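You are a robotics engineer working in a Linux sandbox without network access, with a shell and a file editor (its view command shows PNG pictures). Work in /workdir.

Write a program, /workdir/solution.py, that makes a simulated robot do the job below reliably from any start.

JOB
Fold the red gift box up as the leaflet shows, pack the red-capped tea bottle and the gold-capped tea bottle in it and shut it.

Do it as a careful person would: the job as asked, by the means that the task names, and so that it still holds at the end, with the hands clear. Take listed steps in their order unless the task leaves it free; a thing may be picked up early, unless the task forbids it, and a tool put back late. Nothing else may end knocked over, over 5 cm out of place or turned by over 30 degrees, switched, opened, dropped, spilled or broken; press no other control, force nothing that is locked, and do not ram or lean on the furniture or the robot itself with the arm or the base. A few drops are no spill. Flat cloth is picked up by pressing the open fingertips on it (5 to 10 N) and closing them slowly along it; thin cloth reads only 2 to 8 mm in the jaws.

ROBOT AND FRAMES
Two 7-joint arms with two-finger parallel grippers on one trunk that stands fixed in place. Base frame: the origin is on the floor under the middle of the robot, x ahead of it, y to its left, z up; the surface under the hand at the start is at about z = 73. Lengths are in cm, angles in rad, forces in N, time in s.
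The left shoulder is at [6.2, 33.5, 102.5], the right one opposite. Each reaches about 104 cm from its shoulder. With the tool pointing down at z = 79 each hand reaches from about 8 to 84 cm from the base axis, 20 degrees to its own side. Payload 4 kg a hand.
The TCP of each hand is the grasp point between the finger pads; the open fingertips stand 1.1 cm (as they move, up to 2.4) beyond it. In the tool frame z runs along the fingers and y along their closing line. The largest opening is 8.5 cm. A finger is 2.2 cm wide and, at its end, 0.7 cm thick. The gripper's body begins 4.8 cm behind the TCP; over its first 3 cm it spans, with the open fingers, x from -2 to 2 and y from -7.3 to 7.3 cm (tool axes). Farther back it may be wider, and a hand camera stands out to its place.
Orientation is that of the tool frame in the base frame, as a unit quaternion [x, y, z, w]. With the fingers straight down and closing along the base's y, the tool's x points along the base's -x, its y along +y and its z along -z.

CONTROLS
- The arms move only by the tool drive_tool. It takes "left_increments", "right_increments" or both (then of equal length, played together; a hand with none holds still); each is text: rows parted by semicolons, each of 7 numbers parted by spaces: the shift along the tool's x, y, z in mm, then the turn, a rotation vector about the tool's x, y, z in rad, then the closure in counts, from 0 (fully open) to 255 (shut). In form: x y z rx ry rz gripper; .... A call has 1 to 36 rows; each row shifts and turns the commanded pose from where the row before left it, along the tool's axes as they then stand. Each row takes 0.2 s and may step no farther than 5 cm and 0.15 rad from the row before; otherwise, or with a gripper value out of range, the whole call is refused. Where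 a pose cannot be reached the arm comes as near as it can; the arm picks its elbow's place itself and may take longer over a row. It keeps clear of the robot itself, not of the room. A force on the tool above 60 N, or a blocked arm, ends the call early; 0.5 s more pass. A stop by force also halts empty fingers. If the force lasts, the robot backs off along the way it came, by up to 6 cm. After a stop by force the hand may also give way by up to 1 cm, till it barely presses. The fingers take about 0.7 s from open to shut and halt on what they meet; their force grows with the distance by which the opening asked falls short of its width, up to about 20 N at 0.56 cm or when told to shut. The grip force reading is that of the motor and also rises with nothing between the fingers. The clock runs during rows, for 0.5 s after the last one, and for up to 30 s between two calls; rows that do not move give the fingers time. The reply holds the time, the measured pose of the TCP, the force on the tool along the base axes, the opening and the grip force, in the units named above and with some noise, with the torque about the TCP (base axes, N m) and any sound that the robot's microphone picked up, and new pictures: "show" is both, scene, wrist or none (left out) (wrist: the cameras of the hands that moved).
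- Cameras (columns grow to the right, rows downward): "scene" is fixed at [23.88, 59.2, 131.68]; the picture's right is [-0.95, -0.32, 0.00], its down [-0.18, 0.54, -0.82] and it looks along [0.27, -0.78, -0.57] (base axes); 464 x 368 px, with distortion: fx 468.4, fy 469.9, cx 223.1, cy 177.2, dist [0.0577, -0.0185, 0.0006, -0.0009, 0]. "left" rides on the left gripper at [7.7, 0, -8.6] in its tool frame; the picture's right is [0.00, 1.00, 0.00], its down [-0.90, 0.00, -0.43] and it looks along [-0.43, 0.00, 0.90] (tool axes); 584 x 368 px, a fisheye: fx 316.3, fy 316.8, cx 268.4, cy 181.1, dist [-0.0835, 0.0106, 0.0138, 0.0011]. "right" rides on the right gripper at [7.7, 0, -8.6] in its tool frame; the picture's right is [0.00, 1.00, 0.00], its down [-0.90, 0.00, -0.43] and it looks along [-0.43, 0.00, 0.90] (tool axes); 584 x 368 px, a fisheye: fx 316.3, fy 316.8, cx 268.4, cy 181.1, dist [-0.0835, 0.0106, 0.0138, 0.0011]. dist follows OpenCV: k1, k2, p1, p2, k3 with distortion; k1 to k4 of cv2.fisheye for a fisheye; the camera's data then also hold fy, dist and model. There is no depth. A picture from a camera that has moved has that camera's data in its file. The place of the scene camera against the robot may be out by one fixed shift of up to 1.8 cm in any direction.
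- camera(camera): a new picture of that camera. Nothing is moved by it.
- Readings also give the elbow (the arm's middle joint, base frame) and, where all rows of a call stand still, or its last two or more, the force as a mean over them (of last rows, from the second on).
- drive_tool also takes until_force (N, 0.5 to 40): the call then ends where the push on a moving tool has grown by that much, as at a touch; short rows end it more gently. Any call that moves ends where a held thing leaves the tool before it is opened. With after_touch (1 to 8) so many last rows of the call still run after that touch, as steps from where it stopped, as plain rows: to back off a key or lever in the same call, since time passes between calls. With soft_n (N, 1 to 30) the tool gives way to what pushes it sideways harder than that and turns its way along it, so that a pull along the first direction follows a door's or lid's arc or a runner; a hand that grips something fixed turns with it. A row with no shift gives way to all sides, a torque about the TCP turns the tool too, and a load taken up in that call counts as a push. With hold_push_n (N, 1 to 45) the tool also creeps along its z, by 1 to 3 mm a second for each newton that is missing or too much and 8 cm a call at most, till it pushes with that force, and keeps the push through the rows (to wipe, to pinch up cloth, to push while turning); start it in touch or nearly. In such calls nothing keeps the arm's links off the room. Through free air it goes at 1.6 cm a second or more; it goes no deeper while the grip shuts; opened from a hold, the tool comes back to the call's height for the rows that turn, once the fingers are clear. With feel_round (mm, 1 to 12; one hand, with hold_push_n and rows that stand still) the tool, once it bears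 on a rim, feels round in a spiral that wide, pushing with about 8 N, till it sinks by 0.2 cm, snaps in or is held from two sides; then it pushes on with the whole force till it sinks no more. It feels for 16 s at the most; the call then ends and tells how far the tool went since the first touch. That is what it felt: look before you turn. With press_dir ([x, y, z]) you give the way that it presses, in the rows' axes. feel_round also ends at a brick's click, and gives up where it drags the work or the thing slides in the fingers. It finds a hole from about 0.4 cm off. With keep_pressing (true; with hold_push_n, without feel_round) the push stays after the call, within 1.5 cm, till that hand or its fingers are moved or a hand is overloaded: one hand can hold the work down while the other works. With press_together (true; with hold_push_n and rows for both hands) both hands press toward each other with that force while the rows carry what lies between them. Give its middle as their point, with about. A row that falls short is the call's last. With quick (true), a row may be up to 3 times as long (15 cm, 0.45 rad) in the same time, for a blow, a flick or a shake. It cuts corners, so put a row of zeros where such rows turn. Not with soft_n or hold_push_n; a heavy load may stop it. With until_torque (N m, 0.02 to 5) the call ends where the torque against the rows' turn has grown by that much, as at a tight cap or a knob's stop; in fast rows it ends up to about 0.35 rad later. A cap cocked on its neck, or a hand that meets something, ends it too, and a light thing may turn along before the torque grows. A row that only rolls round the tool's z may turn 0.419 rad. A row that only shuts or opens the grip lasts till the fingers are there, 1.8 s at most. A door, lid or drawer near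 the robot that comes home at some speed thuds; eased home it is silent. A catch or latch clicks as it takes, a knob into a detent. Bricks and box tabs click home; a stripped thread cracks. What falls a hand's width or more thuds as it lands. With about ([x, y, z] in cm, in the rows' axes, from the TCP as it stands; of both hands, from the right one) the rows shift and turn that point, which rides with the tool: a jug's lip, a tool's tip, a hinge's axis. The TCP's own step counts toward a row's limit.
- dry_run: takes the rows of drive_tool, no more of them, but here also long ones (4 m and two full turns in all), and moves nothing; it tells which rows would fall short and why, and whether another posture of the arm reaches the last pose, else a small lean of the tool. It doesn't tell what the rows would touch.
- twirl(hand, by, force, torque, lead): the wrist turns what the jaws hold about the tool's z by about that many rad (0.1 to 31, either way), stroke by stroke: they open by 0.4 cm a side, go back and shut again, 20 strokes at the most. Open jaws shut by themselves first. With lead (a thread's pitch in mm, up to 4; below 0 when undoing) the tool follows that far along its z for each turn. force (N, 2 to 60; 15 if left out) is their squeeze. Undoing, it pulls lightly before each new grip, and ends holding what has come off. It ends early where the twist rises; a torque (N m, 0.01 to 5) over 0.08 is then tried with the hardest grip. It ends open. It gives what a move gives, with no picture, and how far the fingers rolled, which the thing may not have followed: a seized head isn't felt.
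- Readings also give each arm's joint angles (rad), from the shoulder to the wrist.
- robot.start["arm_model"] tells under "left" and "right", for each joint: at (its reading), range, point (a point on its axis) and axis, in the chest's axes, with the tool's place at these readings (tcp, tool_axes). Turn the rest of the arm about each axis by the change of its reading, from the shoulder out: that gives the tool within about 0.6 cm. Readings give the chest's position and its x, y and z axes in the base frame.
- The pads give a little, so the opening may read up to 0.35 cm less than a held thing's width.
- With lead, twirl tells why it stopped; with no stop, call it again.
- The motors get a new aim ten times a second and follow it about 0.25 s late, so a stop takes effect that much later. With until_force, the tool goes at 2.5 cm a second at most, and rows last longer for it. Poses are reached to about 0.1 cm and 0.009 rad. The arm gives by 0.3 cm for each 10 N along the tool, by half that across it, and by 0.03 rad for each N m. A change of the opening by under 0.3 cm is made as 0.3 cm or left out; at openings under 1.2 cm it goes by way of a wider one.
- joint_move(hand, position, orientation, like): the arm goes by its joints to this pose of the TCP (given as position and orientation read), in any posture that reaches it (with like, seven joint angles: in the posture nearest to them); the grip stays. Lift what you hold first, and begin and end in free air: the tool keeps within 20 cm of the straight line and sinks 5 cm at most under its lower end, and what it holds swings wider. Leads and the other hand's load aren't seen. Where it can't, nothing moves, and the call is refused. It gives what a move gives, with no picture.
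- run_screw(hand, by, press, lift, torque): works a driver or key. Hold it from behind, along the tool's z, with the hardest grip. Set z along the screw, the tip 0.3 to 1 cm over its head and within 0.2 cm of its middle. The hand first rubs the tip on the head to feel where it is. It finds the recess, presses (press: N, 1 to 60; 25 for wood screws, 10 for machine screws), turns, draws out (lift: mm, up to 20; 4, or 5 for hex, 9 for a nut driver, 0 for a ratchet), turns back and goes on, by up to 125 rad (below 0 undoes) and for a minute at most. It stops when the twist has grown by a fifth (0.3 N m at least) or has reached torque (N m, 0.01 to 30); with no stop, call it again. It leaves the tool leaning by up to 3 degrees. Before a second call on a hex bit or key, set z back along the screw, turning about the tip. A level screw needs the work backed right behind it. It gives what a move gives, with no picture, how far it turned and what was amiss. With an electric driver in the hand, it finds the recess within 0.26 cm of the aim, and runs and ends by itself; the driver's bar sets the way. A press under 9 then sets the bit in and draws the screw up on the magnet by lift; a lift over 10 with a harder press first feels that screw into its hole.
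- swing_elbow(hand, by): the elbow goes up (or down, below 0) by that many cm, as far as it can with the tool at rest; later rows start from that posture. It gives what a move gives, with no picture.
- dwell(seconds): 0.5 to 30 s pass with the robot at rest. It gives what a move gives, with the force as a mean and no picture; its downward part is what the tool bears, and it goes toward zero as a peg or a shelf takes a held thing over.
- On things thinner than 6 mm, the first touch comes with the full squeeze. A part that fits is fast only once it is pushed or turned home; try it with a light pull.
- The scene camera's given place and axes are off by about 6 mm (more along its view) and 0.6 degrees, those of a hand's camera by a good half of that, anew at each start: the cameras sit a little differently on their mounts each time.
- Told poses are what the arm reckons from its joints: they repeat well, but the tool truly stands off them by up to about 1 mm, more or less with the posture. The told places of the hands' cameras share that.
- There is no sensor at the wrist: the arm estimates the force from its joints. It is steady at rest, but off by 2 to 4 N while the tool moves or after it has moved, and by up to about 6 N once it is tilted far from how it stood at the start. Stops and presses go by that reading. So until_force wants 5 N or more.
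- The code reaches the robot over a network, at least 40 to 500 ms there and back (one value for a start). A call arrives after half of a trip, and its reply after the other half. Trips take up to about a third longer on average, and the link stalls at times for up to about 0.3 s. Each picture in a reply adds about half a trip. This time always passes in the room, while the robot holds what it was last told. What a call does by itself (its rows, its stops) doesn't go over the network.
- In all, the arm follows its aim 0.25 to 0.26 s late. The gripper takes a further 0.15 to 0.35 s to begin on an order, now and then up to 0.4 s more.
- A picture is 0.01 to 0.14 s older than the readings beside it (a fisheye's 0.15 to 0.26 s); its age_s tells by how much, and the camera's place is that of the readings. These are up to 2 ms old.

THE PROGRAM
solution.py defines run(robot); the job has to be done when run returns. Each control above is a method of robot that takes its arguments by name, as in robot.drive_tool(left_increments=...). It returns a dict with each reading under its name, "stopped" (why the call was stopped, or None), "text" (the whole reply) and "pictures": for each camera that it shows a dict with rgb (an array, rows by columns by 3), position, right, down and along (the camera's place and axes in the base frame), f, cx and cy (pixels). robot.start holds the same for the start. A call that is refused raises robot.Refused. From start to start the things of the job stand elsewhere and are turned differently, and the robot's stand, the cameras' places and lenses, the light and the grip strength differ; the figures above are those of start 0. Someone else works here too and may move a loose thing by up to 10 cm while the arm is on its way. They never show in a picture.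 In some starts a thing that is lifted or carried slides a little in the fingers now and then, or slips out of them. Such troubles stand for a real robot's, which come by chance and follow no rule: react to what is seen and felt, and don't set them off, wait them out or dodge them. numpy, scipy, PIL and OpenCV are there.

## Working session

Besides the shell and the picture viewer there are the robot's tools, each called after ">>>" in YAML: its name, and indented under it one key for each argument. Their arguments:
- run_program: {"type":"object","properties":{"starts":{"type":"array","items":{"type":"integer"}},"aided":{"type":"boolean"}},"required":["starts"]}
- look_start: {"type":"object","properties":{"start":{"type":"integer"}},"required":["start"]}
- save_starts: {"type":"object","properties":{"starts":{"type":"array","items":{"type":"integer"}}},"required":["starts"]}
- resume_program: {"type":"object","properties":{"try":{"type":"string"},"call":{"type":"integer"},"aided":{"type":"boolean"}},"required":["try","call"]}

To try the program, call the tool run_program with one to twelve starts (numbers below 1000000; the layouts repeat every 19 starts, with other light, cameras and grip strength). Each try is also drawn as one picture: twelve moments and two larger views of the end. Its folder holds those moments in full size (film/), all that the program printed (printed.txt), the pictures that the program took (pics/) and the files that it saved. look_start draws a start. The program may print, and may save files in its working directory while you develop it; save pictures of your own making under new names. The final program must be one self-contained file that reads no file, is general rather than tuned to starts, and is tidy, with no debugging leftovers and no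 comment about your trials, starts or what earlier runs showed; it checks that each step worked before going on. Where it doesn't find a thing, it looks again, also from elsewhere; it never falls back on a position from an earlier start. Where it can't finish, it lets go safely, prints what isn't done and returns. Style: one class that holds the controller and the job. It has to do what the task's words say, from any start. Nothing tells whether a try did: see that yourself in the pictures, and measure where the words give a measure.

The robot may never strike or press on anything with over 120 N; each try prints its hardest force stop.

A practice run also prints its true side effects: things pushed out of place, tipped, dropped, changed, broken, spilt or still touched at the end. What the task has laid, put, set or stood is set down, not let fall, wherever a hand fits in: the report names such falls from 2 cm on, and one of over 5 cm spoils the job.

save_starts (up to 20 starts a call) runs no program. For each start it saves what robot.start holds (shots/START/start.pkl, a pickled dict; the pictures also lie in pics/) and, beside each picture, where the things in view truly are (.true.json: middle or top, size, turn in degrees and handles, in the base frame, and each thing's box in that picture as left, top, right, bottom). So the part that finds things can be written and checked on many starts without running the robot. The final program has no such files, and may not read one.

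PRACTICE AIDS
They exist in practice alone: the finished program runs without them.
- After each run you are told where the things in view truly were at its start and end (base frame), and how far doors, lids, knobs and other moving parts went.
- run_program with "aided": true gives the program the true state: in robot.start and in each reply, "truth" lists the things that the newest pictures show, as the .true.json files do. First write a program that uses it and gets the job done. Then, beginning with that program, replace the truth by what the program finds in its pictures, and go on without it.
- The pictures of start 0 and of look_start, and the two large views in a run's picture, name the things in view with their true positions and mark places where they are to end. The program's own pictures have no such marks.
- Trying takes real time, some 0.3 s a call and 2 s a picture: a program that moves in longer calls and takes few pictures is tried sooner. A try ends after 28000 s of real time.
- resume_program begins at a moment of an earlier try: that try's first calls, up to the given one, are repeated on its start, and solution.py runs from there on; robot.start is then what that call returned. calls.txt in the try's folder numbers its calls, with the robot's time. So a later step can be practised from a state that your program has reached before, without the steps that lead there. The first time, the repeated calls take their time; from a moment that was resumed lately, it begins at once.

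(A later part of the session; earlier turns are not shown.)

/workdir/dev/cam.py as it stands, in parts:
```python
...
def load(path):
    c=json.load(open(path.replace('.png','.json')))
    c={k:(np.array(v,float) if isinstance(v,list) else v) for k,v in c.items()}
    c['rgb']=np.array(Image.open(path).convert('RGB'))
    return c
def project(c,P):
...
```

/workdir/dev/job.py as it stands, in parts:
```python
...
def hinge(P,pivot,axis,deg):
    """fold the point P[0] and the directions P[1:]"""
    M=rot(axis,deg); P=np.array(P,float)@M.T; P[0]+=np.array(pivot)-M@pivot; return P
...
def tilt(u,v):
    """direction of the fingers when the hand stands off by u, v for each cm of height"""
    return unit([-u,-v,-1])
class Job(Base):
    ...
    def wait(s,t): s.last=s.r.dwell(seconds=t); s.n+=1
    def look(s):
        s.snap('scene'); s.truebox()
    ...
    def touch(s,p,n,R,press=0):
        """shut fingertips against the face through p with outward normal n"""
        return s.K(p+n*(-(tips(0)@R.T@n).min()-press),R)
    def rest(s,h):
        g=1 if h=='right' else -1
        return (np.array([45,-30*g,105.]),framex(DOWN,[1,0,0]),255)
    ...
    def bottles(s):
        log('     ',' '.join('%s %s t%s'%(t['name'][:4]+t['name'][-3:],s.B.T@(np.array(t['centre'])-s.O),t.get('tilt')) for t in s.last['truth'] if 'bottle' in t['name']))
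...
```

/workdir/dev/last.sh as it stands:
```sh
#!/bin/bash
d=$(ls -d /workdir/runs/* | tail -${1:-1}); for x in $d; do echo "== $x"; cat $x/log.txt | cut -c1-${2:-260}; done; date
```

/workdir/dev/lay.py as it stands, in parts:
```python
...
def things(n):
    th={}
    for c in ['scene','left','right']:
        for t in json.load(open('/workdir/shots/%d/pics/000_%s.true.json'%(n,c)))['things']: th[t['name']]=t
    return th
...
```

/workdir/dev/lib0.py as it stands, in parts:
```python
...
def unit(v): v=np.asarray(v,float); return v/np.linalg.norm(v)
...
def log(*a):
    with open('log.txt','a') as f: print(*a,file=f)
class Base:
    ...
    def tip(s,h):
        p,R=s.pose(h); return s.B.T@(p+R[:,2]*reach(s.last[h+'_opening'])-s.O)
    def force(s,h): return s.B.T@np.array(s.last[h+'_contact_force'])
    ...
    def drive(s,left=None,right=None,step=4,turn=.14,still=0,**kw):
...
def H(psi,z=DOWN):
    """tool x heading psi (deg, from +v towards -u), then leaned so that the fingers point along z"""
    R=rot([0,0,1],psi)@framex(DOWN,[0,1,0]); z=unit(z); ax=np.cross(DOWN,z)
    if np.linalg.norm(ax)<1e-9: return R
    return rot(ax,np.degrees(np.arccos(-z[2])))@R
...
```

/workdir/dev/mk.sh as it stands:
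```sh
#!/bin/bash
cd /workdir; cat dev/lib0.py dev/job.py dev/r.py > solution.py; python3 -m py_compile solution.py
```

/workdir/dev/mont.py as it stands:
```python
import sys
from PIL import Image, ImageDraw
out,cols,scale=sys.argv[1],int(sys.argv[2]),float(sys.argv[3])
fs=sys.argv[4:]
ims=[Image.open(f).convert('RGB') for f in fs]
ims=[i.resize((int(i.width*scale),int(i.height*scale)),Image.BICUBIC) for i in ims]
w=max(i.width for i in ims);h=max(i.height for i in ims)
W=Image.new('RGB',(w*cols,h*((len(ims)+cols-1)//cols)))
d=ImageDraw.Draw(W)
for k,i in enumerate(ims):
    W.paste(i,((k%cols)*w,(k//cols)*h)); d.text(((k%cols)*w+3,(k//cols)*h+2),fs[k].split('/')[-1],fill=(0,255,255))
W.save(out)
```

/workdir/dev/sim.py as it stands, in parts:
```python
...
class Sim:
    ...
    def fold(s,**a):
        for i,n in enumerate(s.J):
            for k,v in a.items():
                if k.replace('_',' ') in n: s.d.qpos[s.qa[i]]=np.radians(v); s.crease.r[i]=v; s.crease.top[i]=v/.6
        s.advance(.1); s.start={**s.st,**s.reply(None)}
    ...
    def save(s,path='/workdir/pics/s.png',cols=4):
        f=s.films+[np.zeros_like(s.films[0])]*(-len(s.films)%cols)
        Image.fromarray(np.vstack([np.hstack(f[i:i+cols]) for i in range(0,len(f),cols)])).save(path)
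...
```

```bash
cd /workdir; cat > dev/r.py <<'E'
def run(robot):
    s=Job(robot); s.look(); s.say('start')
    U=3.5; Rl=H(90,tilt(-.35,-.55)); fold=lambda P,a:hinge(P,(0,6.7,6.85),X,a)
    R=lambda a:H(0,tilt(np.interp(a,[-58,30],[.5,.25]),np.interp(a,[-58,-10],[-.2,0])))
    lid=lambda a,r=11.3,press=0:s.touch(*fold([(U,6.84,6.85+r),Y],a),R(a),press)
    guide=lambda v,z=7.9:s.touch(np.array([-4.5,v,z]),unit([0,-1,.2]),Rl)
    def say(t):
        s.look(); A={t['name'][13:]:t['now'] for t in s.last['truth'] if 'now' in t}; log(t,s.tip('left'),s.force('left').round(),s.tip('right'),s.force('right').round(),[A.get(k) for k in('back wall','lid','tuck flap','front wall')])
    s.drive(left=guide(-5.2,9.6),step=.5,still=1); say('g')
    for a,v,z in ((59,-5.1,9.4),(62,-5.1,9.1),(65,-5.2,8.9),(68,-5.4,8.8),(71,-5.7,8.8)):
        s.drive(right=lid(a),left=guide(v,z),step=.4,still=1); say('in%d'%a)
    s.drive(left=[guide(-9,9.5),guide(-12,16),s.rest('left')]); say('away')
    for a in (76,81,85,88,90,92,94):
        s.drive(right=lid(a),step=.4,still=2); say('down%d'%a)
        if s.force('right')[2]>35: break
    s.wait(5)
    s.drive(right=[lid(90,press=-2),lid(90,press=-14)],step=1); say('off'); s.wait(10); say('end'); s.bottles()
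E
dev/mk.sh
```

```text
(no output)
```

>>> resume_program:
  try: "047_start5"
  call: 327
  aided: true

```text
start 5: the program ran to its end; ended at 898 s after 34 calls; force stops 0; side effects: none; picture: runs/048_start5/film.png
truly, at the start (base frame, cm): red gift box middle [44.6, -0.3, 73.1], turned -62.0 degrees; red-capped tea bottle middle [37.5, 29.9, 80.3], turned -120.0 degrees; red gift box inside top [45.0, -0.1, 73.3], turned -62.0 degrees; gold-capped tea bottle middle [44.8, -33.6, 80.3], turned 114.0 degrees; gold bottle cap middle [44.8, -33.6, 87.2], turned 114.0 degrees; red bottle cap middle [37.5, 29.9, 87.2], turned -120.0 degrees; red gift box right inner wall middle [54.2, -18.2, 73.1], turned to 0.0 degrees (shut 90.0, open 0.0); red gift box right wall top middle [52.5, -15.0, 73.1], turned to 0.0 degrees (shut 90.0, open 0.0); red gift box left back ear middle [47.5, 15.2, 73.1], turned to 0.0 degrees (shut 90.0, open 0.0); red gift box left lid wing middle [57.0, 18.9, 73.1], turned to 0.0 degrees (shut 90.0, open 0.0); red gift box right outer wall middle [50.8, -11.8, 73.1], turned to 0.0 degrees (shut 90.0, open 0.0); red gift box right front ear middle [41.7, -15.9, 73.1], turned to -0.0 degrees (shut 90.0, open 0.0); red gift box back wall middle [53.5, 4.4, 73.1], turned to -0.0 degrees (shut 90.0, open 0.0); red gift box lid middle [62.2, 9.1, 73.1], turned to -0.0 degrees (shut 90.0, open 0.0); red gift box left outer wall middle [38.4, 11.1, 73.1], turned to 0.0 degrees (shut 90.0, open 0.0); red gift box left wall top middle [36.7, 14.4, 73.1], turned to 0.0 degrees (shut 90.0, open 0.0)
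truly, at the end (base frame, cm): red gift box middle [50.7, -0.5, 73.1], turned -91.0 degrees; red-capped tea bottle middle [47.4, -0.6, 76.1], turned 178.0 degrees; red gift box inside top [51.1, -0.5, 73.3], turned -91.0 degrees; gold-capped tea bottle middle [53.8, -0.6, 76.1], turned 179.0 degrees; red gift box lid middle [50.8, -0.5, 79.6], turned to 90.9 degrees (shut 90.0, open 0.0); red gift box right wall top middle [50.6, -9.8, 79.9], turned to 89.6 degrees (shut 90.0, open 0.0); red gift box right lid wing middle [50.6, -8.8, 77.1], turned to 93.9 degrees (shut 90.0, open 0.0); red gift box front wall middle [44.0, -0.4, 76.5], turned to 89.3 degrees (shut 90.0, open 0.0); red gift box tuck flap middle [44.3, -0.4, 76.4], turned to 89.7 degrees (shut 90.0, open 0.0); red gift box right inner wall middle [50.6, -9.5, 76.6], turned to 89.8 degrees (shut 90.0, open 0.0); red gift box right outer wall middle [50.6, -10.2, 76.5], turned to 89.6 degrees (shut 90.0, open 0.0); red gift box left wall top middle [50.8, 8.8, 79.8], turned to 90.6 degrees (shut 90.0, open 0.0); red gift box right back ear middle [54.2, -9.9, 76.3], turned to 89.6 degrees (shut 90.0, open 0.0); red bottle cap middle [47.5, 6.2, 76.0], turned 178.0 degrees; red gift box back wall middle [57.4, -0.6, 76.5], turned to 91.1 degrees (shut 90.0, open 0.0); red gift box left lid wing middle [50.8, 7.9, 77.1], turned to 92.7 degrees (shut 90.0, open 0.0)
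truly, parts that move: red gift box right inner wall turns from 90 (shut) to 0 (open) degrees: 0 at the start, 0 to 89.8 on the way, 89.8 at the end; red gift box right wall top turns from 90 (shut) to 0 (open) degrees: 0 at the start, 0 to 89.7 on the way, 89.6 at the end; red gift box left back ear turns from 90 (shut) to 0 (open) degrees: 0 at the start, 0 to 89.8 on the way, 89.7 at the end; red gift box left lid wing turns from 90 (shut) to 0 (open) degrees: 0 at the start, 0 to 92.7 on the way, 92.7 at the end; red gift box right outer wall turns from 90 (shut) to 0 (open) degrees: 0 at the start, 0 to 89.6 on the way, 89.6 at the end; red gift box right front ear turns from 90 (shut) to 0 (open) degrees: -0 at the start, -0 to -0 on the way, -0 at the end; red gift box back wall turns from 90 (shut) to 0 (open) degrees: -0 at the start, -0 to 91.1 on the way, 91.1 at the end; red gift box lid turns from 90 (shut) to 0 (open) degrees: -0 at the start, -58.3 to 90.9 on the way, 90.9 at the end
```

```bash
cd /workdir; dev/last.sh 1 190
```

```text
== /workdir/runs/048_start5
[1 854s] start L(-4.7 -6.7 9.7) F(2 -2 2) R(3.4 -2.0 14.0) F(1 3 1) | @50.7,-0.5,-91 Lfear=90 Lin=89 Lout=90 Ltop=91 Lwing=93 Rin=90 Rtop=90 Rwing=94 fwall=90 lid=53 tuck=104
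g [-4.39 -5.91  9.78] [ 0. -3.  0.] [ 3.44 -2.05 14.05] [0. 3. 0.] [None, 53.2, 111.0, 90.1]
in59 [-4.42 -5.87  9.58] [-1. -3. -1.] [ 3.46 -2.51 13.39] [0. 3. 3.] [None, 57.0, 113.5, 90.1]
in62 [-4.43 -5.86  9.29] [-0. -4.  1.] [ 3.47 -2.89 12.85] [1. 3. 1.] [None, 60.0, 116.7, 90.1]
in65 [-4.41 -5.97  9.03] [ 3. -2.  1.] [ 3.45 -3.24 12.35] [3. 1. 3.] [None, 62.8, 117.0, 90.1]
in68 [-4.45 -6.15  8.87] [ 1. -4.  1.] [ 3.45 -3.52 11.78] [1. 3. 2.] [None, 65.8, 116.4, 90.1]
in71 [-4.42 -6.41  8.92] [ 1. -2.  0.] [ 3.46 -3.73 11.24] [3. 3. 4.] [None, 68.5, 113.4, 90.1]
away [-30.45  -6.33  29.5 ] [-0. -1.  2.] [ 3.46 -3.77 11.18] [2. 1. 2.] [91.1, 69.0, 103.5, 90.1]
down76 [-30.43  -6.33  29.46] [-0. -2.  3.] [ 3.43 -4.13 10.1 ] [1. 1. 2.] [91.1, 74.4, 101.5, 90.1]
down81 [-30.43  -6.33  29.46] [-0. -2.  3.] [ 3.39 -4.4   9.1 ] [2. 1. 2.] [91.1, 79.2, 98.9, 90.1]
down85 [-30.43  -6.33  29.46] [-0. -2.  3.] [ 3.43 -4.58  8.19] [1. 3. 2.] [91.1, 83.4, 96.0, 89.8]
down88 [-30.43  -6.33  29.46] [-0. -2.  3.] [ 3.44 -4.66  7.55] [ 1. -0.  3.] [91.1, 86.4, 93.7, 89.4]
down90 [-30.43  -6.33  29.46] [-0. -2.  3.] [ 3.45 -4.6   7.15] [0. 0. 2.] [91.1, 88.3, 92.1, 89.3]
down92 [-30.43  -6.33  29.46] [-0. -2.  3.] [ 3.44 -4.63  6.78] [1. 1. 2.] [91.1, 90.1, 90.5, 89.2]
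down94 [-30.43  -6.34  29.46] [-0. -2.  3.] [ 3.48 -4.63  6.61] [ 2. -1.  7.] [91.1, 90.9, 89.7, 89.3]
off [-30.43  -6.33  29.46] [-0. -2.  3.] [ 3.48 -4.63 21.17] [ 2.  0. -0.] [91.1, 90.9, 89.7, 89.3]
end [-30.43  -6.33  29.46] [-0. -2.  3.] [ 3.48 -4.64 21.12] [ 2.  0. -0.] [91.1, 90.9, 89.7, 89.3]
      red-tle [ 0.16 -3.3   3.1 ] t90 goldtle [0.05 3.1  3.1 ] t90 red cap [-6.64 -3.32  3.  ] t90
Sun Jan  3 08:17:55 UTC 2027
```

```bash
cd /workdir; f=$(ls runs/048_start5/pics/*scene.png | tail -1); python3 -c "
from PIL import Image
Image.open('$f').crop((130,120,330,270)).resize((800,600),Image.BICUBIC).save('pics/m.png')"; tail -3 runs/048_start5/calls.txt; cp dev/job.py dev/job_v1.py
```

```text
359 887.3 s camera
360 897.9 s dwell
361 898.0 s camera
```

View /workdir/pics/m.png

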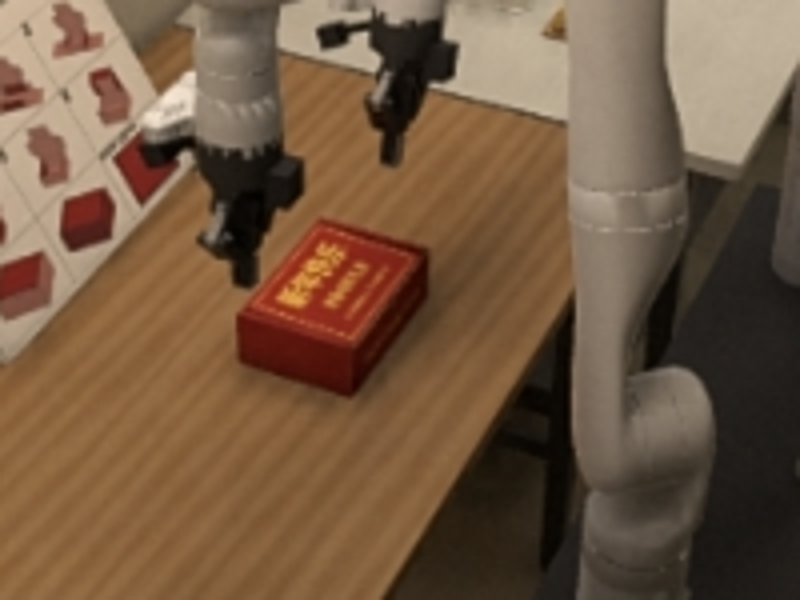

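```bash
cd /workdir; python3 dev/mont.py pics/m.png 4 0.8 $(for n in 0 1 3 4 6 8 9 10 11 14 16 18; do echo shots/$n/pics/000_right.png; done)
```

```text
(no output)
```

View /workdir/pics/m.png

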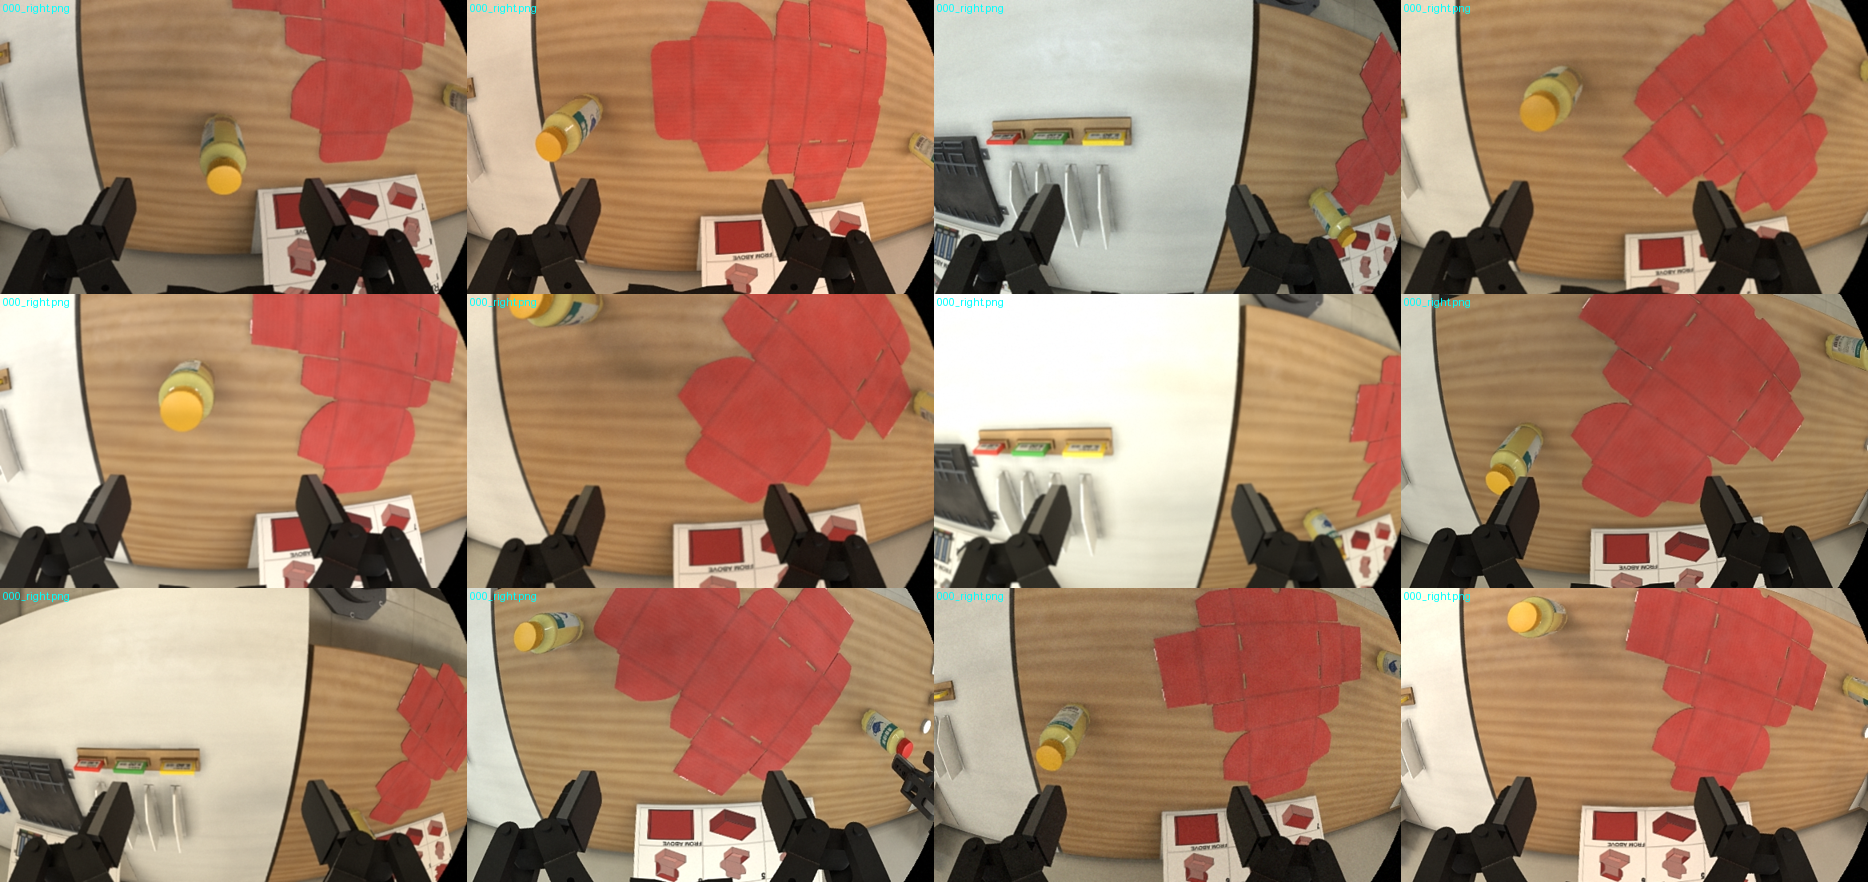

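```bash
cd /workdir; cat > /tmp/c.py <<'E'
import sys; sys.path.insert(0,'dev')
from cam import *; from lay import things,OUT
np.set_printoptions(precision=2,suppress=True,linewidth=200)
ims=[]
for n in range(19):
    th=things(n); b=th['red gift box']; row='%2d'%n
    for h,nm in (('left','red'),('right','gold')):
        c=load('shots/%d/pics/000_%s.png'%(n,h)); im=cv2.GaussianBlur(c['rgb'],(0,0),1).astype(float)
        def col(P):
            u,v=project(c,P).round().astype(int)
            return im[v,u] if 5<u<579 and 5<v<230 else None
        p=np.array(th[nm+'-capped tea bottle']['centre']); d=c['position']-p; d[2]=0; d/=np.linalg.norm(d)
        for tag,P in (('card',[*b['centre'][:2],73.3]),('wood',[p[0]+d[0]*6,p[1]+d[1]*6,73]),(nm,[p[0],p[1],88]),('sh',[*(p+d*2.5)[:2],84.7])):
            x=col(np.array(P))
            if x is not None and (h=='right' or tag in('red',)): row+=' %s %3d %.2f %.2f'%(tag,x[0],x[1]/x[0],x[2]/x[0])
        u,v=project(c,p+[0,0,2]).round().astype(int)
        if 40<u<544 and 30<v<300: ims.append(cv2.resize(cv2.getRectSubPix(c['rgb'],(110,110),(float(u),float(v))),(220,220),interpolation=cv2.INTER_CUBIC))
    print(row)
ims=ims[:16]; ims+=[ims[0]*0]*(-len(ims)%8)
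Image.fromarray(np.vstack([np.hstack(ims[i:i+8]) for i in range(0,len(ims),8)])).save('pics/m.png')
E
python3 /tmp/c.py
```

```text
 0 red 218 0.32 0.28 wood 154 0.76 0.53 sh 161 0.93 0.51
 1 card 214 0.37 0.30 wood 173 0.72 0.47 gold 229 0.68 0.17 sh 235 0.88 0.67
 2 card 162 0.40 0.33 wood 123 0.80 0.54 gold 187 0.80 0.40 sh 163 0.92 0.50
 3
 4 red 215 0.42 0.39 card 177 0.37 0.31 wood 159 0.77 0.52 gold 202 0.74 0.25 sh 172 0.90 0.48
 5 card 171 0.37 0.30 wood 142 0.76 0.54 sh 167 0.87 0.46
 6 red 232 0.31 0.28 card 203 0.39 0.35 wood 191 0.81 0.61 gold 235 0.76 0.26 sh 210 0.94 0.55
 7 card 180 0.39 0.34 wood 160 0.76 0.52
 8 red 210 0.38 0.33 card 200 0.39 0.33 wood 161 0.76 0.52
 9 red 219 0.37 0.32
10 red 208 0.42 0.38 card 168 0.39 0.34 wood 153 0.78 0.53 sh 178 0.94 0.53
11 red 226 0.27 0.22 card 175 0.38 0.31
12 red 163 0.29 0.25 card 180 0.39 0.35 wood 152 0.76 0.55 sh 176 0.90 0.52
13 card 174 0.36 0.29
14 red 227 0.30 0.26 card 181 0.41 0.36 wood 158 0.39 0.33 gold 226 0.80 0.36 sh 174 0.96 0.57
15 red 215 0.30 0.25 card 200 0.38 0.30 wood 188 0.75 0.50 sh 216 0.89 0.46
16 red 186 0.40 0.36 card 170 0.40 0.34 wood 141 0.78 0.52 gold 212 0.75 0.25 sh 147 0.90 0.45
17 red 229 0.43 0.38 card 161 0.39 0.32 wood 130 0.79 0.53 gold 192 0.76 0.22 sh 153 0.92 0.48
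18 red 190 0.31 0.26 card 202 0.40 0.34 wood 183 0.78 0.55 gold 255 0.81 0.37 sh 189 0.90 0.52
```

View /workdir/pics/m.png

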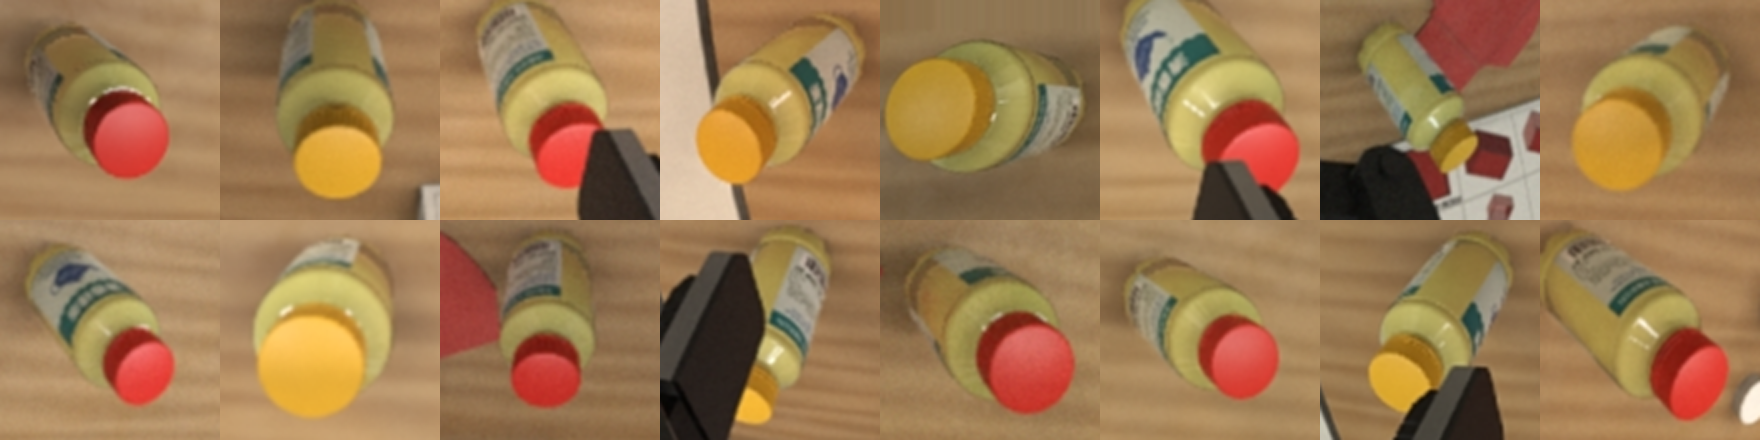

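```bash
cd /workdir; for r in 020_start12 021_start5 022_start5 023_start5; do echo == $r; sed -n '/^def run/,$p' runs/$r/solution.py; done; python3 dev/lay.py | cut -c1-100; cut -c1-130 runs/021_start5/log.txt | head -40
```

```text
== 020_start12
def run(robot):
    b=Base(robot); b.truebox(); snap=robot.snap if type(robot).__name__=='Sim' else (lambda *a:None)
    b.home()
    Rh=H(0,lean(25,0,-1)); R=H(0); off=(1.1,0,0); U=5
    b.drive(left=[b.K([0,1.5,20],Rh,8.5),b.K([0,1.5,3],Rh,8.5)],right=[b.K([15,-15,22],R),b.K([U,-15,3],R,off=off)],still=2,show='scene')
    b.drive(left=b.K([0,1.5,-.9],Rh,8.5),right=b.K([U,-15,.5],R,off=off),still=2,step=.5); b.say('press'); snap()
    def key(a,pre,dz=0,r=6.65):
        return b.K(np.array([U,-6.7+pre,.14+dz])+rot([1,0,0],-a)@[0,-r,-.14],R,off=off)
    b.drive(right=[key(0,-1.2,.3),key(0,-1,-.15),key(0,1,-.12)],still=2,step=.5)
    b.drive(right=key(3.5,1),still=2,step=.3); b.say('lift',['right'])
    b.drive(right=key(3.5,-1),still=2,step=1); b.say('off',['right'])
    b.drive(right=[key(0,-1,-.15),key(0,1.3,-.12)],still=2,step=.5); b.say('push',['right'])
    b.drive(right=[key(a,1.3) for a in np.linspace(0,55,12)],still=2,step=.4); b.say('55',['right']); snap()
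    b.drive(right=[key(a,.6,r=5.5) for a in np.linspace(70,135,6)],still=2,step=.6); b.say('135',['right']); snap()
    def back(tag): b.drive(right=[key(a,.6,r=5.5) for a in (110,80,45)],still=2,step=1.5); b.say(tag,['right'])
    back('rest')
    for a in (70,80,90,110):
        b.drive(right=key(a,.6,r=5.5),still=3,step=1); b.say('re%d'%a,['right'])
    for t in (5,15,30,30):
        b.drive(right=[key(a,.6,r=5.5) for a in (80,110,135)],still=0,step=1); b.last=robot.dwell(seconds=t); b.say('held%d'%t,['right']); back('rest')
== 021_start5
def run(robot):
    j=Job(robot); j.truebox(); j.home(); j.front(1); j.look(); j.carry('right',45,2,-55); j.back(1); j.look(); j.carry('right',50,0,-90); j.joints()
== 022_start5
def run(robot):
    j=Job(robot); j.look(); j.back(1); j.look(); j.carry('right',50,0,-90); j.joints()
== 023_start5
def run(robot):
    j=Job(robot); j.look(); j.park('left',j.thing('red-capped tea bottle'),(60,43)); j.look(); j.park('right',j.thing('gold-capped tea bottle'),(60,-43))
    j.drive(left=j.rest('left'),right=j.rest('right')); j.look()
    j.carry('right',38,6,-90); j.tuck(); j.look(); j.wing(-1); j.look(); j.wing(1); j.look(); j.back(); j.look(); j.carry('right',50,0,-90); j.joints()
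0 20 [31.9, -11.8] -88.0 [47.5, 17.4] [58.3, -36.6] []
1 26 [48.9, 3.2] -178.0 [57.6, 35.8] [52.3, -40.4] []
2 29 [46.3, 5.5] -88.0 [64.8, 30.3] [43.6, -25.8] []
3 27.5 [44.4, 3.2] -121.0 [58.1, 43.1] [65.6, -23.6] []
4 29 [49.6, -1.2] -45.0 [39.3, 37.4] [48.9, -31.0] []
5 29 [44.6, -0.3] -62.0 [37.5, 29.9] [44.8, -33.6] []
6 25 [38.4, -10.1] -91.0 [50.7, 30.4] [49.0, -41.9] []
7 30.5 [44.2, 6.6] -89.0 [60.7, 25.6] [71.3, -30.5] []
8 25.5 [40.4, 4.7] -124.0 [49.7, 31.6] [38.1, -32.8] []
9 31 [42.7, 0.8] -85.0 [49.4, 37.6] [70.6, -25.3] []
10 33.5 [50.4, 1.8] -123.0 [41.1, 30.9] [62.4, -30.9] []
11 35 [49.8, -4.0] -116.0 [54.5, 37.9] [73.8, -32.0] []
12 25 [41.5, 5.2] -87.0 [52.2, 29.7] [59.8, -26.5] []
13 36 [51.6, -1.8] -124.0 [73.8, 23.2] [68.3, -30.6] []
14 27 [49.0, 5.0] 148.0 [53.8, 32.3] [36.7, -30.5] []
15 35 [49.3, -1.0] -120.0 [52.1, 32.2] [56.6, -32.2] []
16 24.5 [40.5, -5.6] -78.0 [35.8, 27.6] [52.8, -43.7] []
17 29 [42.8, -6.0] -62.0 [42.8, 32.6] [54.8, -36.3] []
18 29.5 [43.7, 0.8] -102.0 [46.2, 36.8] [38.7, -36.0] []
[1 9s] home L tip[-26.57  14.63  30.93] F[ 0.4 -1.9  0.1] o8.5 | box[44.6, -0.3, 73.1] -62.0 t0
[2 18s] home R tip[ 26.43 -13.58  30.91] F[1.7 1.8 1.1] o8.5 | box[44.6, -0.3, 73.1] -62.0 t0
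   joints [-0.421, 0.264, -0.641, 1.595, 0.162, 1.333, -0.239] [-0.393, 0.258, -0.6, 1.597, 0.148, 1.332, -0.23] [15.42, 37.91, 14
[5 24s] hold L tip[-0.01  1.51  0.71] F[-5.5 -3.6 21.8] o8.6 | box[44.6, -0.3, 73.1] -62.0 t0
[7 30s] push L tip[0.12 1.81 0.68] F[-2.  -0.2 18.6] o8.6 R tip[  5.1  -14.01  -0.04] F[ 1.2 -9.3  7.2] o0.0 | box[45.0, -0.3, 73.
[8 31s] nudge R tip[  5.13 -14.01   0.18] F[ 1.1 -7.4 -0.4] o0.0 | box[45.0, -0.3, 73.1] -61.0 t0 fwall=2.0
[9 32s] off R tip[  5.03 -15.42   0.4 ] F[0.5 1.1 0.9] o0.0 | box[45.1, -0.3, 73.1] -61.0 t0 fwall=1.0
[10 34s] push R tip[  5.05 -13.99  -0.03] F[  1.  -13.8   9.7] o0.0 | box[45.1, -0.3, 73.1] -61.0 t0 fwall=1.0
[11 36s] lift13 R tip[  5.16 -13.51   1.35] F[-0.1 -8.1 -1.2] o0.0 | box[45.3, -0.2, 73.1] -60.0 t0 fwall=13
[12 38s] lift27 R tip[  5.14 -13.     2.92] F[ 1.  -7.7 -0.5] o0.0 | box[45.3, -0.2, 73.1] -60.0 t0 fwall=27
[13 40s] lift55 R tip[  5.08 -10.74   5.54] F[ 0.6 -6.8  3.1] o0.0 | box[45.3, -0.2, 73.1] -60.0 t0 fwall=57
[15 50s] over R tip[ 5.02 -3.79  4.19] F[-0.2 -2.6  1.3] o0.0 | box[45.3, -0.2, 73.1] -60.0 t0 fwall=129
[17 57s] front done L tip[-26.45  14.54  29.56] F[ 0.1 -2.2  0. ] o0.0 R tip[ 11.05 -12.89  20.01] F[-0.2 -0.1  0.6] o0.0 | box[45
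[20 63s] grip R tip[ 5.03 -6.93  3.15] F[-0.1  1.1  2.9] o0.3 | box[45.4, -0.1, 73.2] -60.0 t0 fwall=82
[21 65s] moved R tip[ 4.99 -6.96  3.14] F[0.5 1.1 1.2] o0.3 | box[45.1, 2.1, 73.2] -55.0 t0 fwall=82
[24 69s] free R tip[ 5.05 -9.03 16.03] F[0.7 0.6 0.5] o4.0 | box[45.1, 2.1, 73.2] -55.0 t0 fwall=75
[27 76s] hold R tip[14.04 -0.96  0.61] F[ 1.7 -3.  18.1] o0.0 | box[45.1, 2.1, 73.2] -55.0 t0 fwall=75
[29 80s] push L tip[ 1.66 33.56 -0.02] F[-2.2  5.9  1.2] o0.0 R tip[14.02 -0.96  0.61] F[ 1.9 -2.8 18.4] o0.0 | box[45.0, 2.0, 73.
[30 82s] nudge L tip[ 1.68 33.54  0.95] F[-4.   6.5 -0.3] o0.0 | box[45.0, 2.0, 73.2] -54.0 t0 bwall=0.9 fwall=75 lid=1.6
[31 84s] off L tip[ 2.03 34.6   0.82] F[ 0.4 -1.5  1.3] o0.0 | box[45.0, 2.0, 73.2] -54.0 t0 fwall=75
[32 86s] push L tip[ 1.62 33.36 -0.  ] F[-3.5  9.4  1.7] o0.0 | box[44.8, 1.9, 73.2] -54.0 t0 fwall=75
[33 89s] lift15 L tip[ 1.76 32.45  6.73] F[-1.8  2.6 -0.2] o0.0 | Rout=0.8 box[44.8, 1.9, 73.3] -54.0 t1 bwall=7.4 fwall=75 lid=9.
[34 91s] lift30 L tip[ 2.04 29.56 12.97] F[-0.8 -2.6  0.7] o0.0 | box[44.8, 1.9, 73.2] -54.0 t0 fwall=75
[35 95s] lift60 L tip[ 2.08 20.33 22.4 ] F[-1.2 -1.7  0. ] o0.0 | box[44.8, 1.9, 73.2] -54.0 t0 fwall=75
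[36 99s] 105 L tip[ 2.04  1.87 22.71] F[-0.4 -2.2 -0.7] o0.0 | box[44.8, 1.9, 73.2] -54.0 t0 fwall=75
[38 109s] over L tip[2.01 1.04 7.23] F[-0.7 -0.5 -0.1] o0.0 | box[44.8, 1.9, 73.2] -54.0 t0 fwall=75
[39 112s] back L tip[ 1.99 16.78 22.02] F[ 0.5 -2.6  0.6] o0.0 | box[44.8, 1.9, 73.2] -54.0 t0 fwall=75
[41 118s] back done L tip[-22.96  15.97  29.61] F[-0.4 -3.   0.2] o0.0 R tip[22.   -0.89 17.92] F[0.1 0.5 0.3] o0.0 | box[44.8, 1.
[44 124s] grip R tip[ 5.03 -7.03  3.15] F[-0.2  0.4  1.5] o0.3 | box[44.9, 1.9, 73.2] -54.0 t0 fwall=82
[45 128s] moved R tip[ 5.03 -7.74  3.15] F[ 3.  -9.3  7. ] o0.8 | box[48.0, 1.5, 73.1] -77.0 t0 fwall=84
[48 131s] free R tip[ 4.72 -8.15 16.  ] F[-0.2  1.3  1. ] o4.0 | box[48.0, 1.5, 73.2] -77.0 t0 fwall=75
   joints [-0.365, 0.258, -0.569, 1.59, 0.143, 1.339, -0.225] [0.157, 0.565, -0.869, 1.799, 0.663, 0.976, 0.255] [15.5, 37.29, 143
```

```bash
cd /workdir; ls dev; wc -l dev/*.py; cat dev/lib0.py
```

```text
cam.py
crease.py
e1.py
job.py
job_v1.py
kin.py
last.sh
lay.py
lib0.py
mk.sh
mont.py
post.py
r.py
sim.py
st_back.pkl
t1.py
t2.py
t3.py
   36 dev/cam.py
   17 dev/crease.py
   20 dev/e1.py
  265 dev/job.py
  265 dev/job_v1.py
   28 dev/kin.py
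   25 dev/lay.py
  119 dev/lib0.py
   12 dev/mont.py
   36 dev/post.py
   17 dev/r.py
  249 dev/sim.py
   19 dev/t1.py
    5 dev/t2.py
   17 dev/t3.py
 1130 total
import numpy as np, cv2, time, re
from scipy.spatial.transform import Rotation as Rot
np.set_printoptions(precision=2,suppress=True,linewidth=200)
HANDS=('left','right')
def unit(v): v=np.asarray(v,float); return v/np.linalg.norm(v)
def frame(z,y):
    z=unit(z); y=np.asarray(y,float); y=unit(y-z*(y@z)); return np.column_stack([np.cross(y,z),y,z])
def framex(z,x):
    z=unit(z); x=np.asarray(x,float); x=unit(x-z*(x@z)); return np.column_stack([x,np.cross(z,x),z])
def rot(ax,deg): return Rot.from_rotvec(unit(ax)*np.radians(deg)).as_matrix()
def reach(op): return 1.1-4.4+np.sqrt(5.75**2-(op/2-0.56)**2)
def counts(op): return int(np.clip(round(255*(1-op/8.52)),0,255))
SH={'red gift box ':'','left ':'L','right ':'R','front ':'f','back ':'b','outer wall':'out','inner wall':'in','wall top':'top','lid wing':'wing',' flap':''}
def log(*a):
    with open('log.txt','a') as f: print(*a,file=f)
class Base:
    def __init__(s,robot):
        s.r=robot; s.last=robot.start; s.grip={h:counts(s.last[h+'_opening']) for h in HANDS}
        for h in HANDS:
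            if s.grip[h]>235: s.grip[h]=255
            if s.grip[h]<5: s.grip[h]=0
        s.cmd={h:s.pose(h) for h in HANDS}; s.n=0; s.carrying=False
        s.O=np.array([0,0,73.]); s.B=np.eye(3)
    def truebox(s):
        for t in s.last.get('truth',[]):
            if t['name']=='red gift box':
                s.O=np.array([t['centre'][0],t['centre'][1],73.]); s.B=rot([0,0,1],t['yaw'])
    def pose(s,h):
        return np.array(s.last[h+'_position'],float),Rot.from_quat(s.last[h+'_orientation']).as_matrix()
    def tip(s,h):
        p,R=s.pose(h); return s.B.T@(p+R[:,2]*reach(s.last[h+'_opening'])-s.O)
    def force(s,h): return s.B.T@np.array(s.last[h+'_contact_force'])
    def K(s,tip,R,op=0,off=(0,0,0)):
        """key: fingertip middle (plus off, tool axes) at tip, box frame"""
        Rw=s.B@R; return (s.O+s.B@np.asarray(tip,float)-Rw@(np.array(off,float)+[0,0,reach(op)]),Rw,counts(op))
    def drive(s,left=None,right=None,step=4,turn=.14,still=0,**kw):
        keys={h:k for h,k in zip(HANDS,(left,right)) if k is not None}
        keys={h:(k if isinstance(k,list) else [k]) for h,k in keys.items()}
        m=max(len(k) for k in keys.values()); cur={h:s.cmd[h] for h in keys}; dense={h:[] for h in keys}
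        for i in range(m):
            tg={h:k[min(i,len(k)-1)] for h,k in keys.items()}; n=1
            for h in keys:
                fine=[between(h,cur[h][1],tg[h][1],t) for t in np.linspace(0,1,9)]
                swing=8*max(Rot.from_matrix(a.T@b).magnitude() for a,b in zip(fine,fine[1:]))
                n=max(n,int(np.ceil(np.linalg.norm(tg[h][0]-cur[h][0])/step-1e-6)),int(np.ceil(swing/turn-1e-6)))
            for h in keys:
                for j in range(1,n+1):
                    dense[h].append((cur[h][0]+(tg[h][0]-cur[h][0])*j/n,between(h,cur[h][1],tg[h][1],j/n),tg[h][2]))
                cur[h]=tg[h][:2]
        for h in keys: dense[h]+=[dense[h][-1]]*still
        N=len(dense[h]); i=0
        while i<N:
            args={}
            for h in keys:
                p,R=s.origin(h); rows=[]
                for q,Q,g in dense[h][i:i+36]:
                    rows.append(' '.join('%.4f'%v for v in list(R.T@(q-p)*10)+list(Rot.from_matrix(R.T@Q).as_rotvec()))+' %d'%g); p,R=q,Q
                args[h+'_increments']='; '.join(rows); s.cmd[h]=(p,R); s.grip[h]=g
            k=dict(kw)
            if i+36<N: k.pop('show',None)
            s.last=s.r.drive_tool(**args,**k); s.n+=1; i+=36
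            lost='left the tool' in (s.last['stopped'] or '')
            for l in s.last['text'].split('\n'):
                if not l.startswith(('left_','right_','clock','chest','left joints allow','right joints allow','stops so far')) and not (lost and not s.carrying): log('   !',l[:250])
            if s.last['stopped']:
                for h in HANDS: s.cmd[h]=s.pose(h)
            if 'out of reach' in s.last['text']: s.say('ABORT'); s.joints(); raise SystemError('reach')
            if lost and not s.carrying:
                row=i-36+int(re.search(r'row (\d+)',s.last['text']).group(1))-1
                return s.drive(**{h:dense[h][row:] for h in keys},step=step,turn=turn,**kw)
            if s.last['stopped']: break
        return s.last
    def origin(s,h): return s.cmd[h]
    def sync(s,h):
        e=s.pose(h)[0]-s.cmd[h][0]
        if np.linalg.norm(e)>.2: log('   resync',h,e); s.cmd[h]=s.pose(h)
    def joints(s): log('   joints',s.last['left_joint angles'],s.last['right_joint angles'],s.last['left_elbow'],s.last['right_elbow'])
    def home(s,*hands):
        for h in hands or HANDS:
            R=framex(DOWN,[1,0,0]); p=np.array([45,30*(1 if h=='left' else -1),105.])
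            s.drive(**{h:(p,R,s.grip[h])})
            q=np.array(s.last[h+'_joint angles']); like=[-.2,.4,-.4,1.5,.15,1.3,-.5]
            if np.abs(q-like).max()>.5:
                for dp in ((0,0,0),(5,0,0),(0,0,6),(8,0,8)):
                    try:
                        s.last={**s.last,**s.r.joint_move(hand=h,position=list(p+dp),orientation=list(Rot.from_matrix(R).as_quat()),like=like)}; s.n+=1
                        s.cmd[h]=(p+dp,R); log('   home',h,q,'->',s.last[h+'_joint angles']); break
                    except s.r.Refused as e: log('   home refused',h,q,dp,e)
    def angles(s):
        out=[]; seen=s.__dict__.setdefault('seen',{})
        for t in s.last.get('truth',[]):
            n=t['name']
            if 'now' in t and 'gift' in n:
                for a,b in SH.items(): n=n.replace(a,b)
                if abs(t['now']-seen.get(n,0))>(0.4 if abs(t['now'])<5 else .9): out.append(('%s=%.0f' if abs(t['now'])>10 else '%s=%.1f')%(n,t['now'])); seen[n]=t['now']
            elif n=='red gift box':
                x='@%.1f,%.1f,%.0f%s'%(*t['centre'][:2],t['yaw'],' t%.0f'%t['tilt'] if t['tilt']>.5 else '')
                if x!=seen.get('box'): out.append(x); seen['box']=x
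        return ' '.join(sorted(out))
    def say(s,tag='',hands=HANDS):
        log('[%d %.0fs]'%(s.n,s.last['clock']),tag,' '.join('%s(%.1f %.1f %.1f) F(%.0f %.0f %.0f)%s'%(h[0].upper(),*s.tip(h),*s.force(h),' o%.1f'%s.last[h+'_opening'] if .1<s.last[h+'_opening']<8.3 else '') for h in hands),'|',s.angles())
    def snap(s,cam='scene'):
        r=s.r.camera(camera=cam); s.n+=1
        s.last={**s.last,**r}; return r['pictures'][cam]
DOWN=[0,0,-1]

def H(psi,z=DOWN):
    """tool x heading psi (deg, from +v towards -u), then leaned so that the fingers point along z"""
    R=rot([0,0,1],psi)@framex(DOWN,[0,1,0]); z=unit(z); ax=np.cross(DOWN,z)
    if np.linalg.norm(ax)<1e-9: return R
    return rot(ax,np.degrees(np.arccos(-z[2])))@R
def lean(deg,u,v):
    d=unit([u,v,0]); return d*np.sin(np.radians(deg))+np.array(DOWN)*np.cos(np.radians(deg))
def between(h,A,B,t):
    """orientation part of the way from A to B; the camera never swings through the wrist's stop"""
    mid=-60 if h=='right' else -120
    def heading(R):
        x=H(0,R[:,2]).T@R[:,0]; return mid+(np.degrees(np.arctan2(-x[1],x[0]))-mid+180)%360-180
    return H((1-t)*heading(A)+t*heading(B),(1-t)*A[:,2]+t*B[:,2])
```

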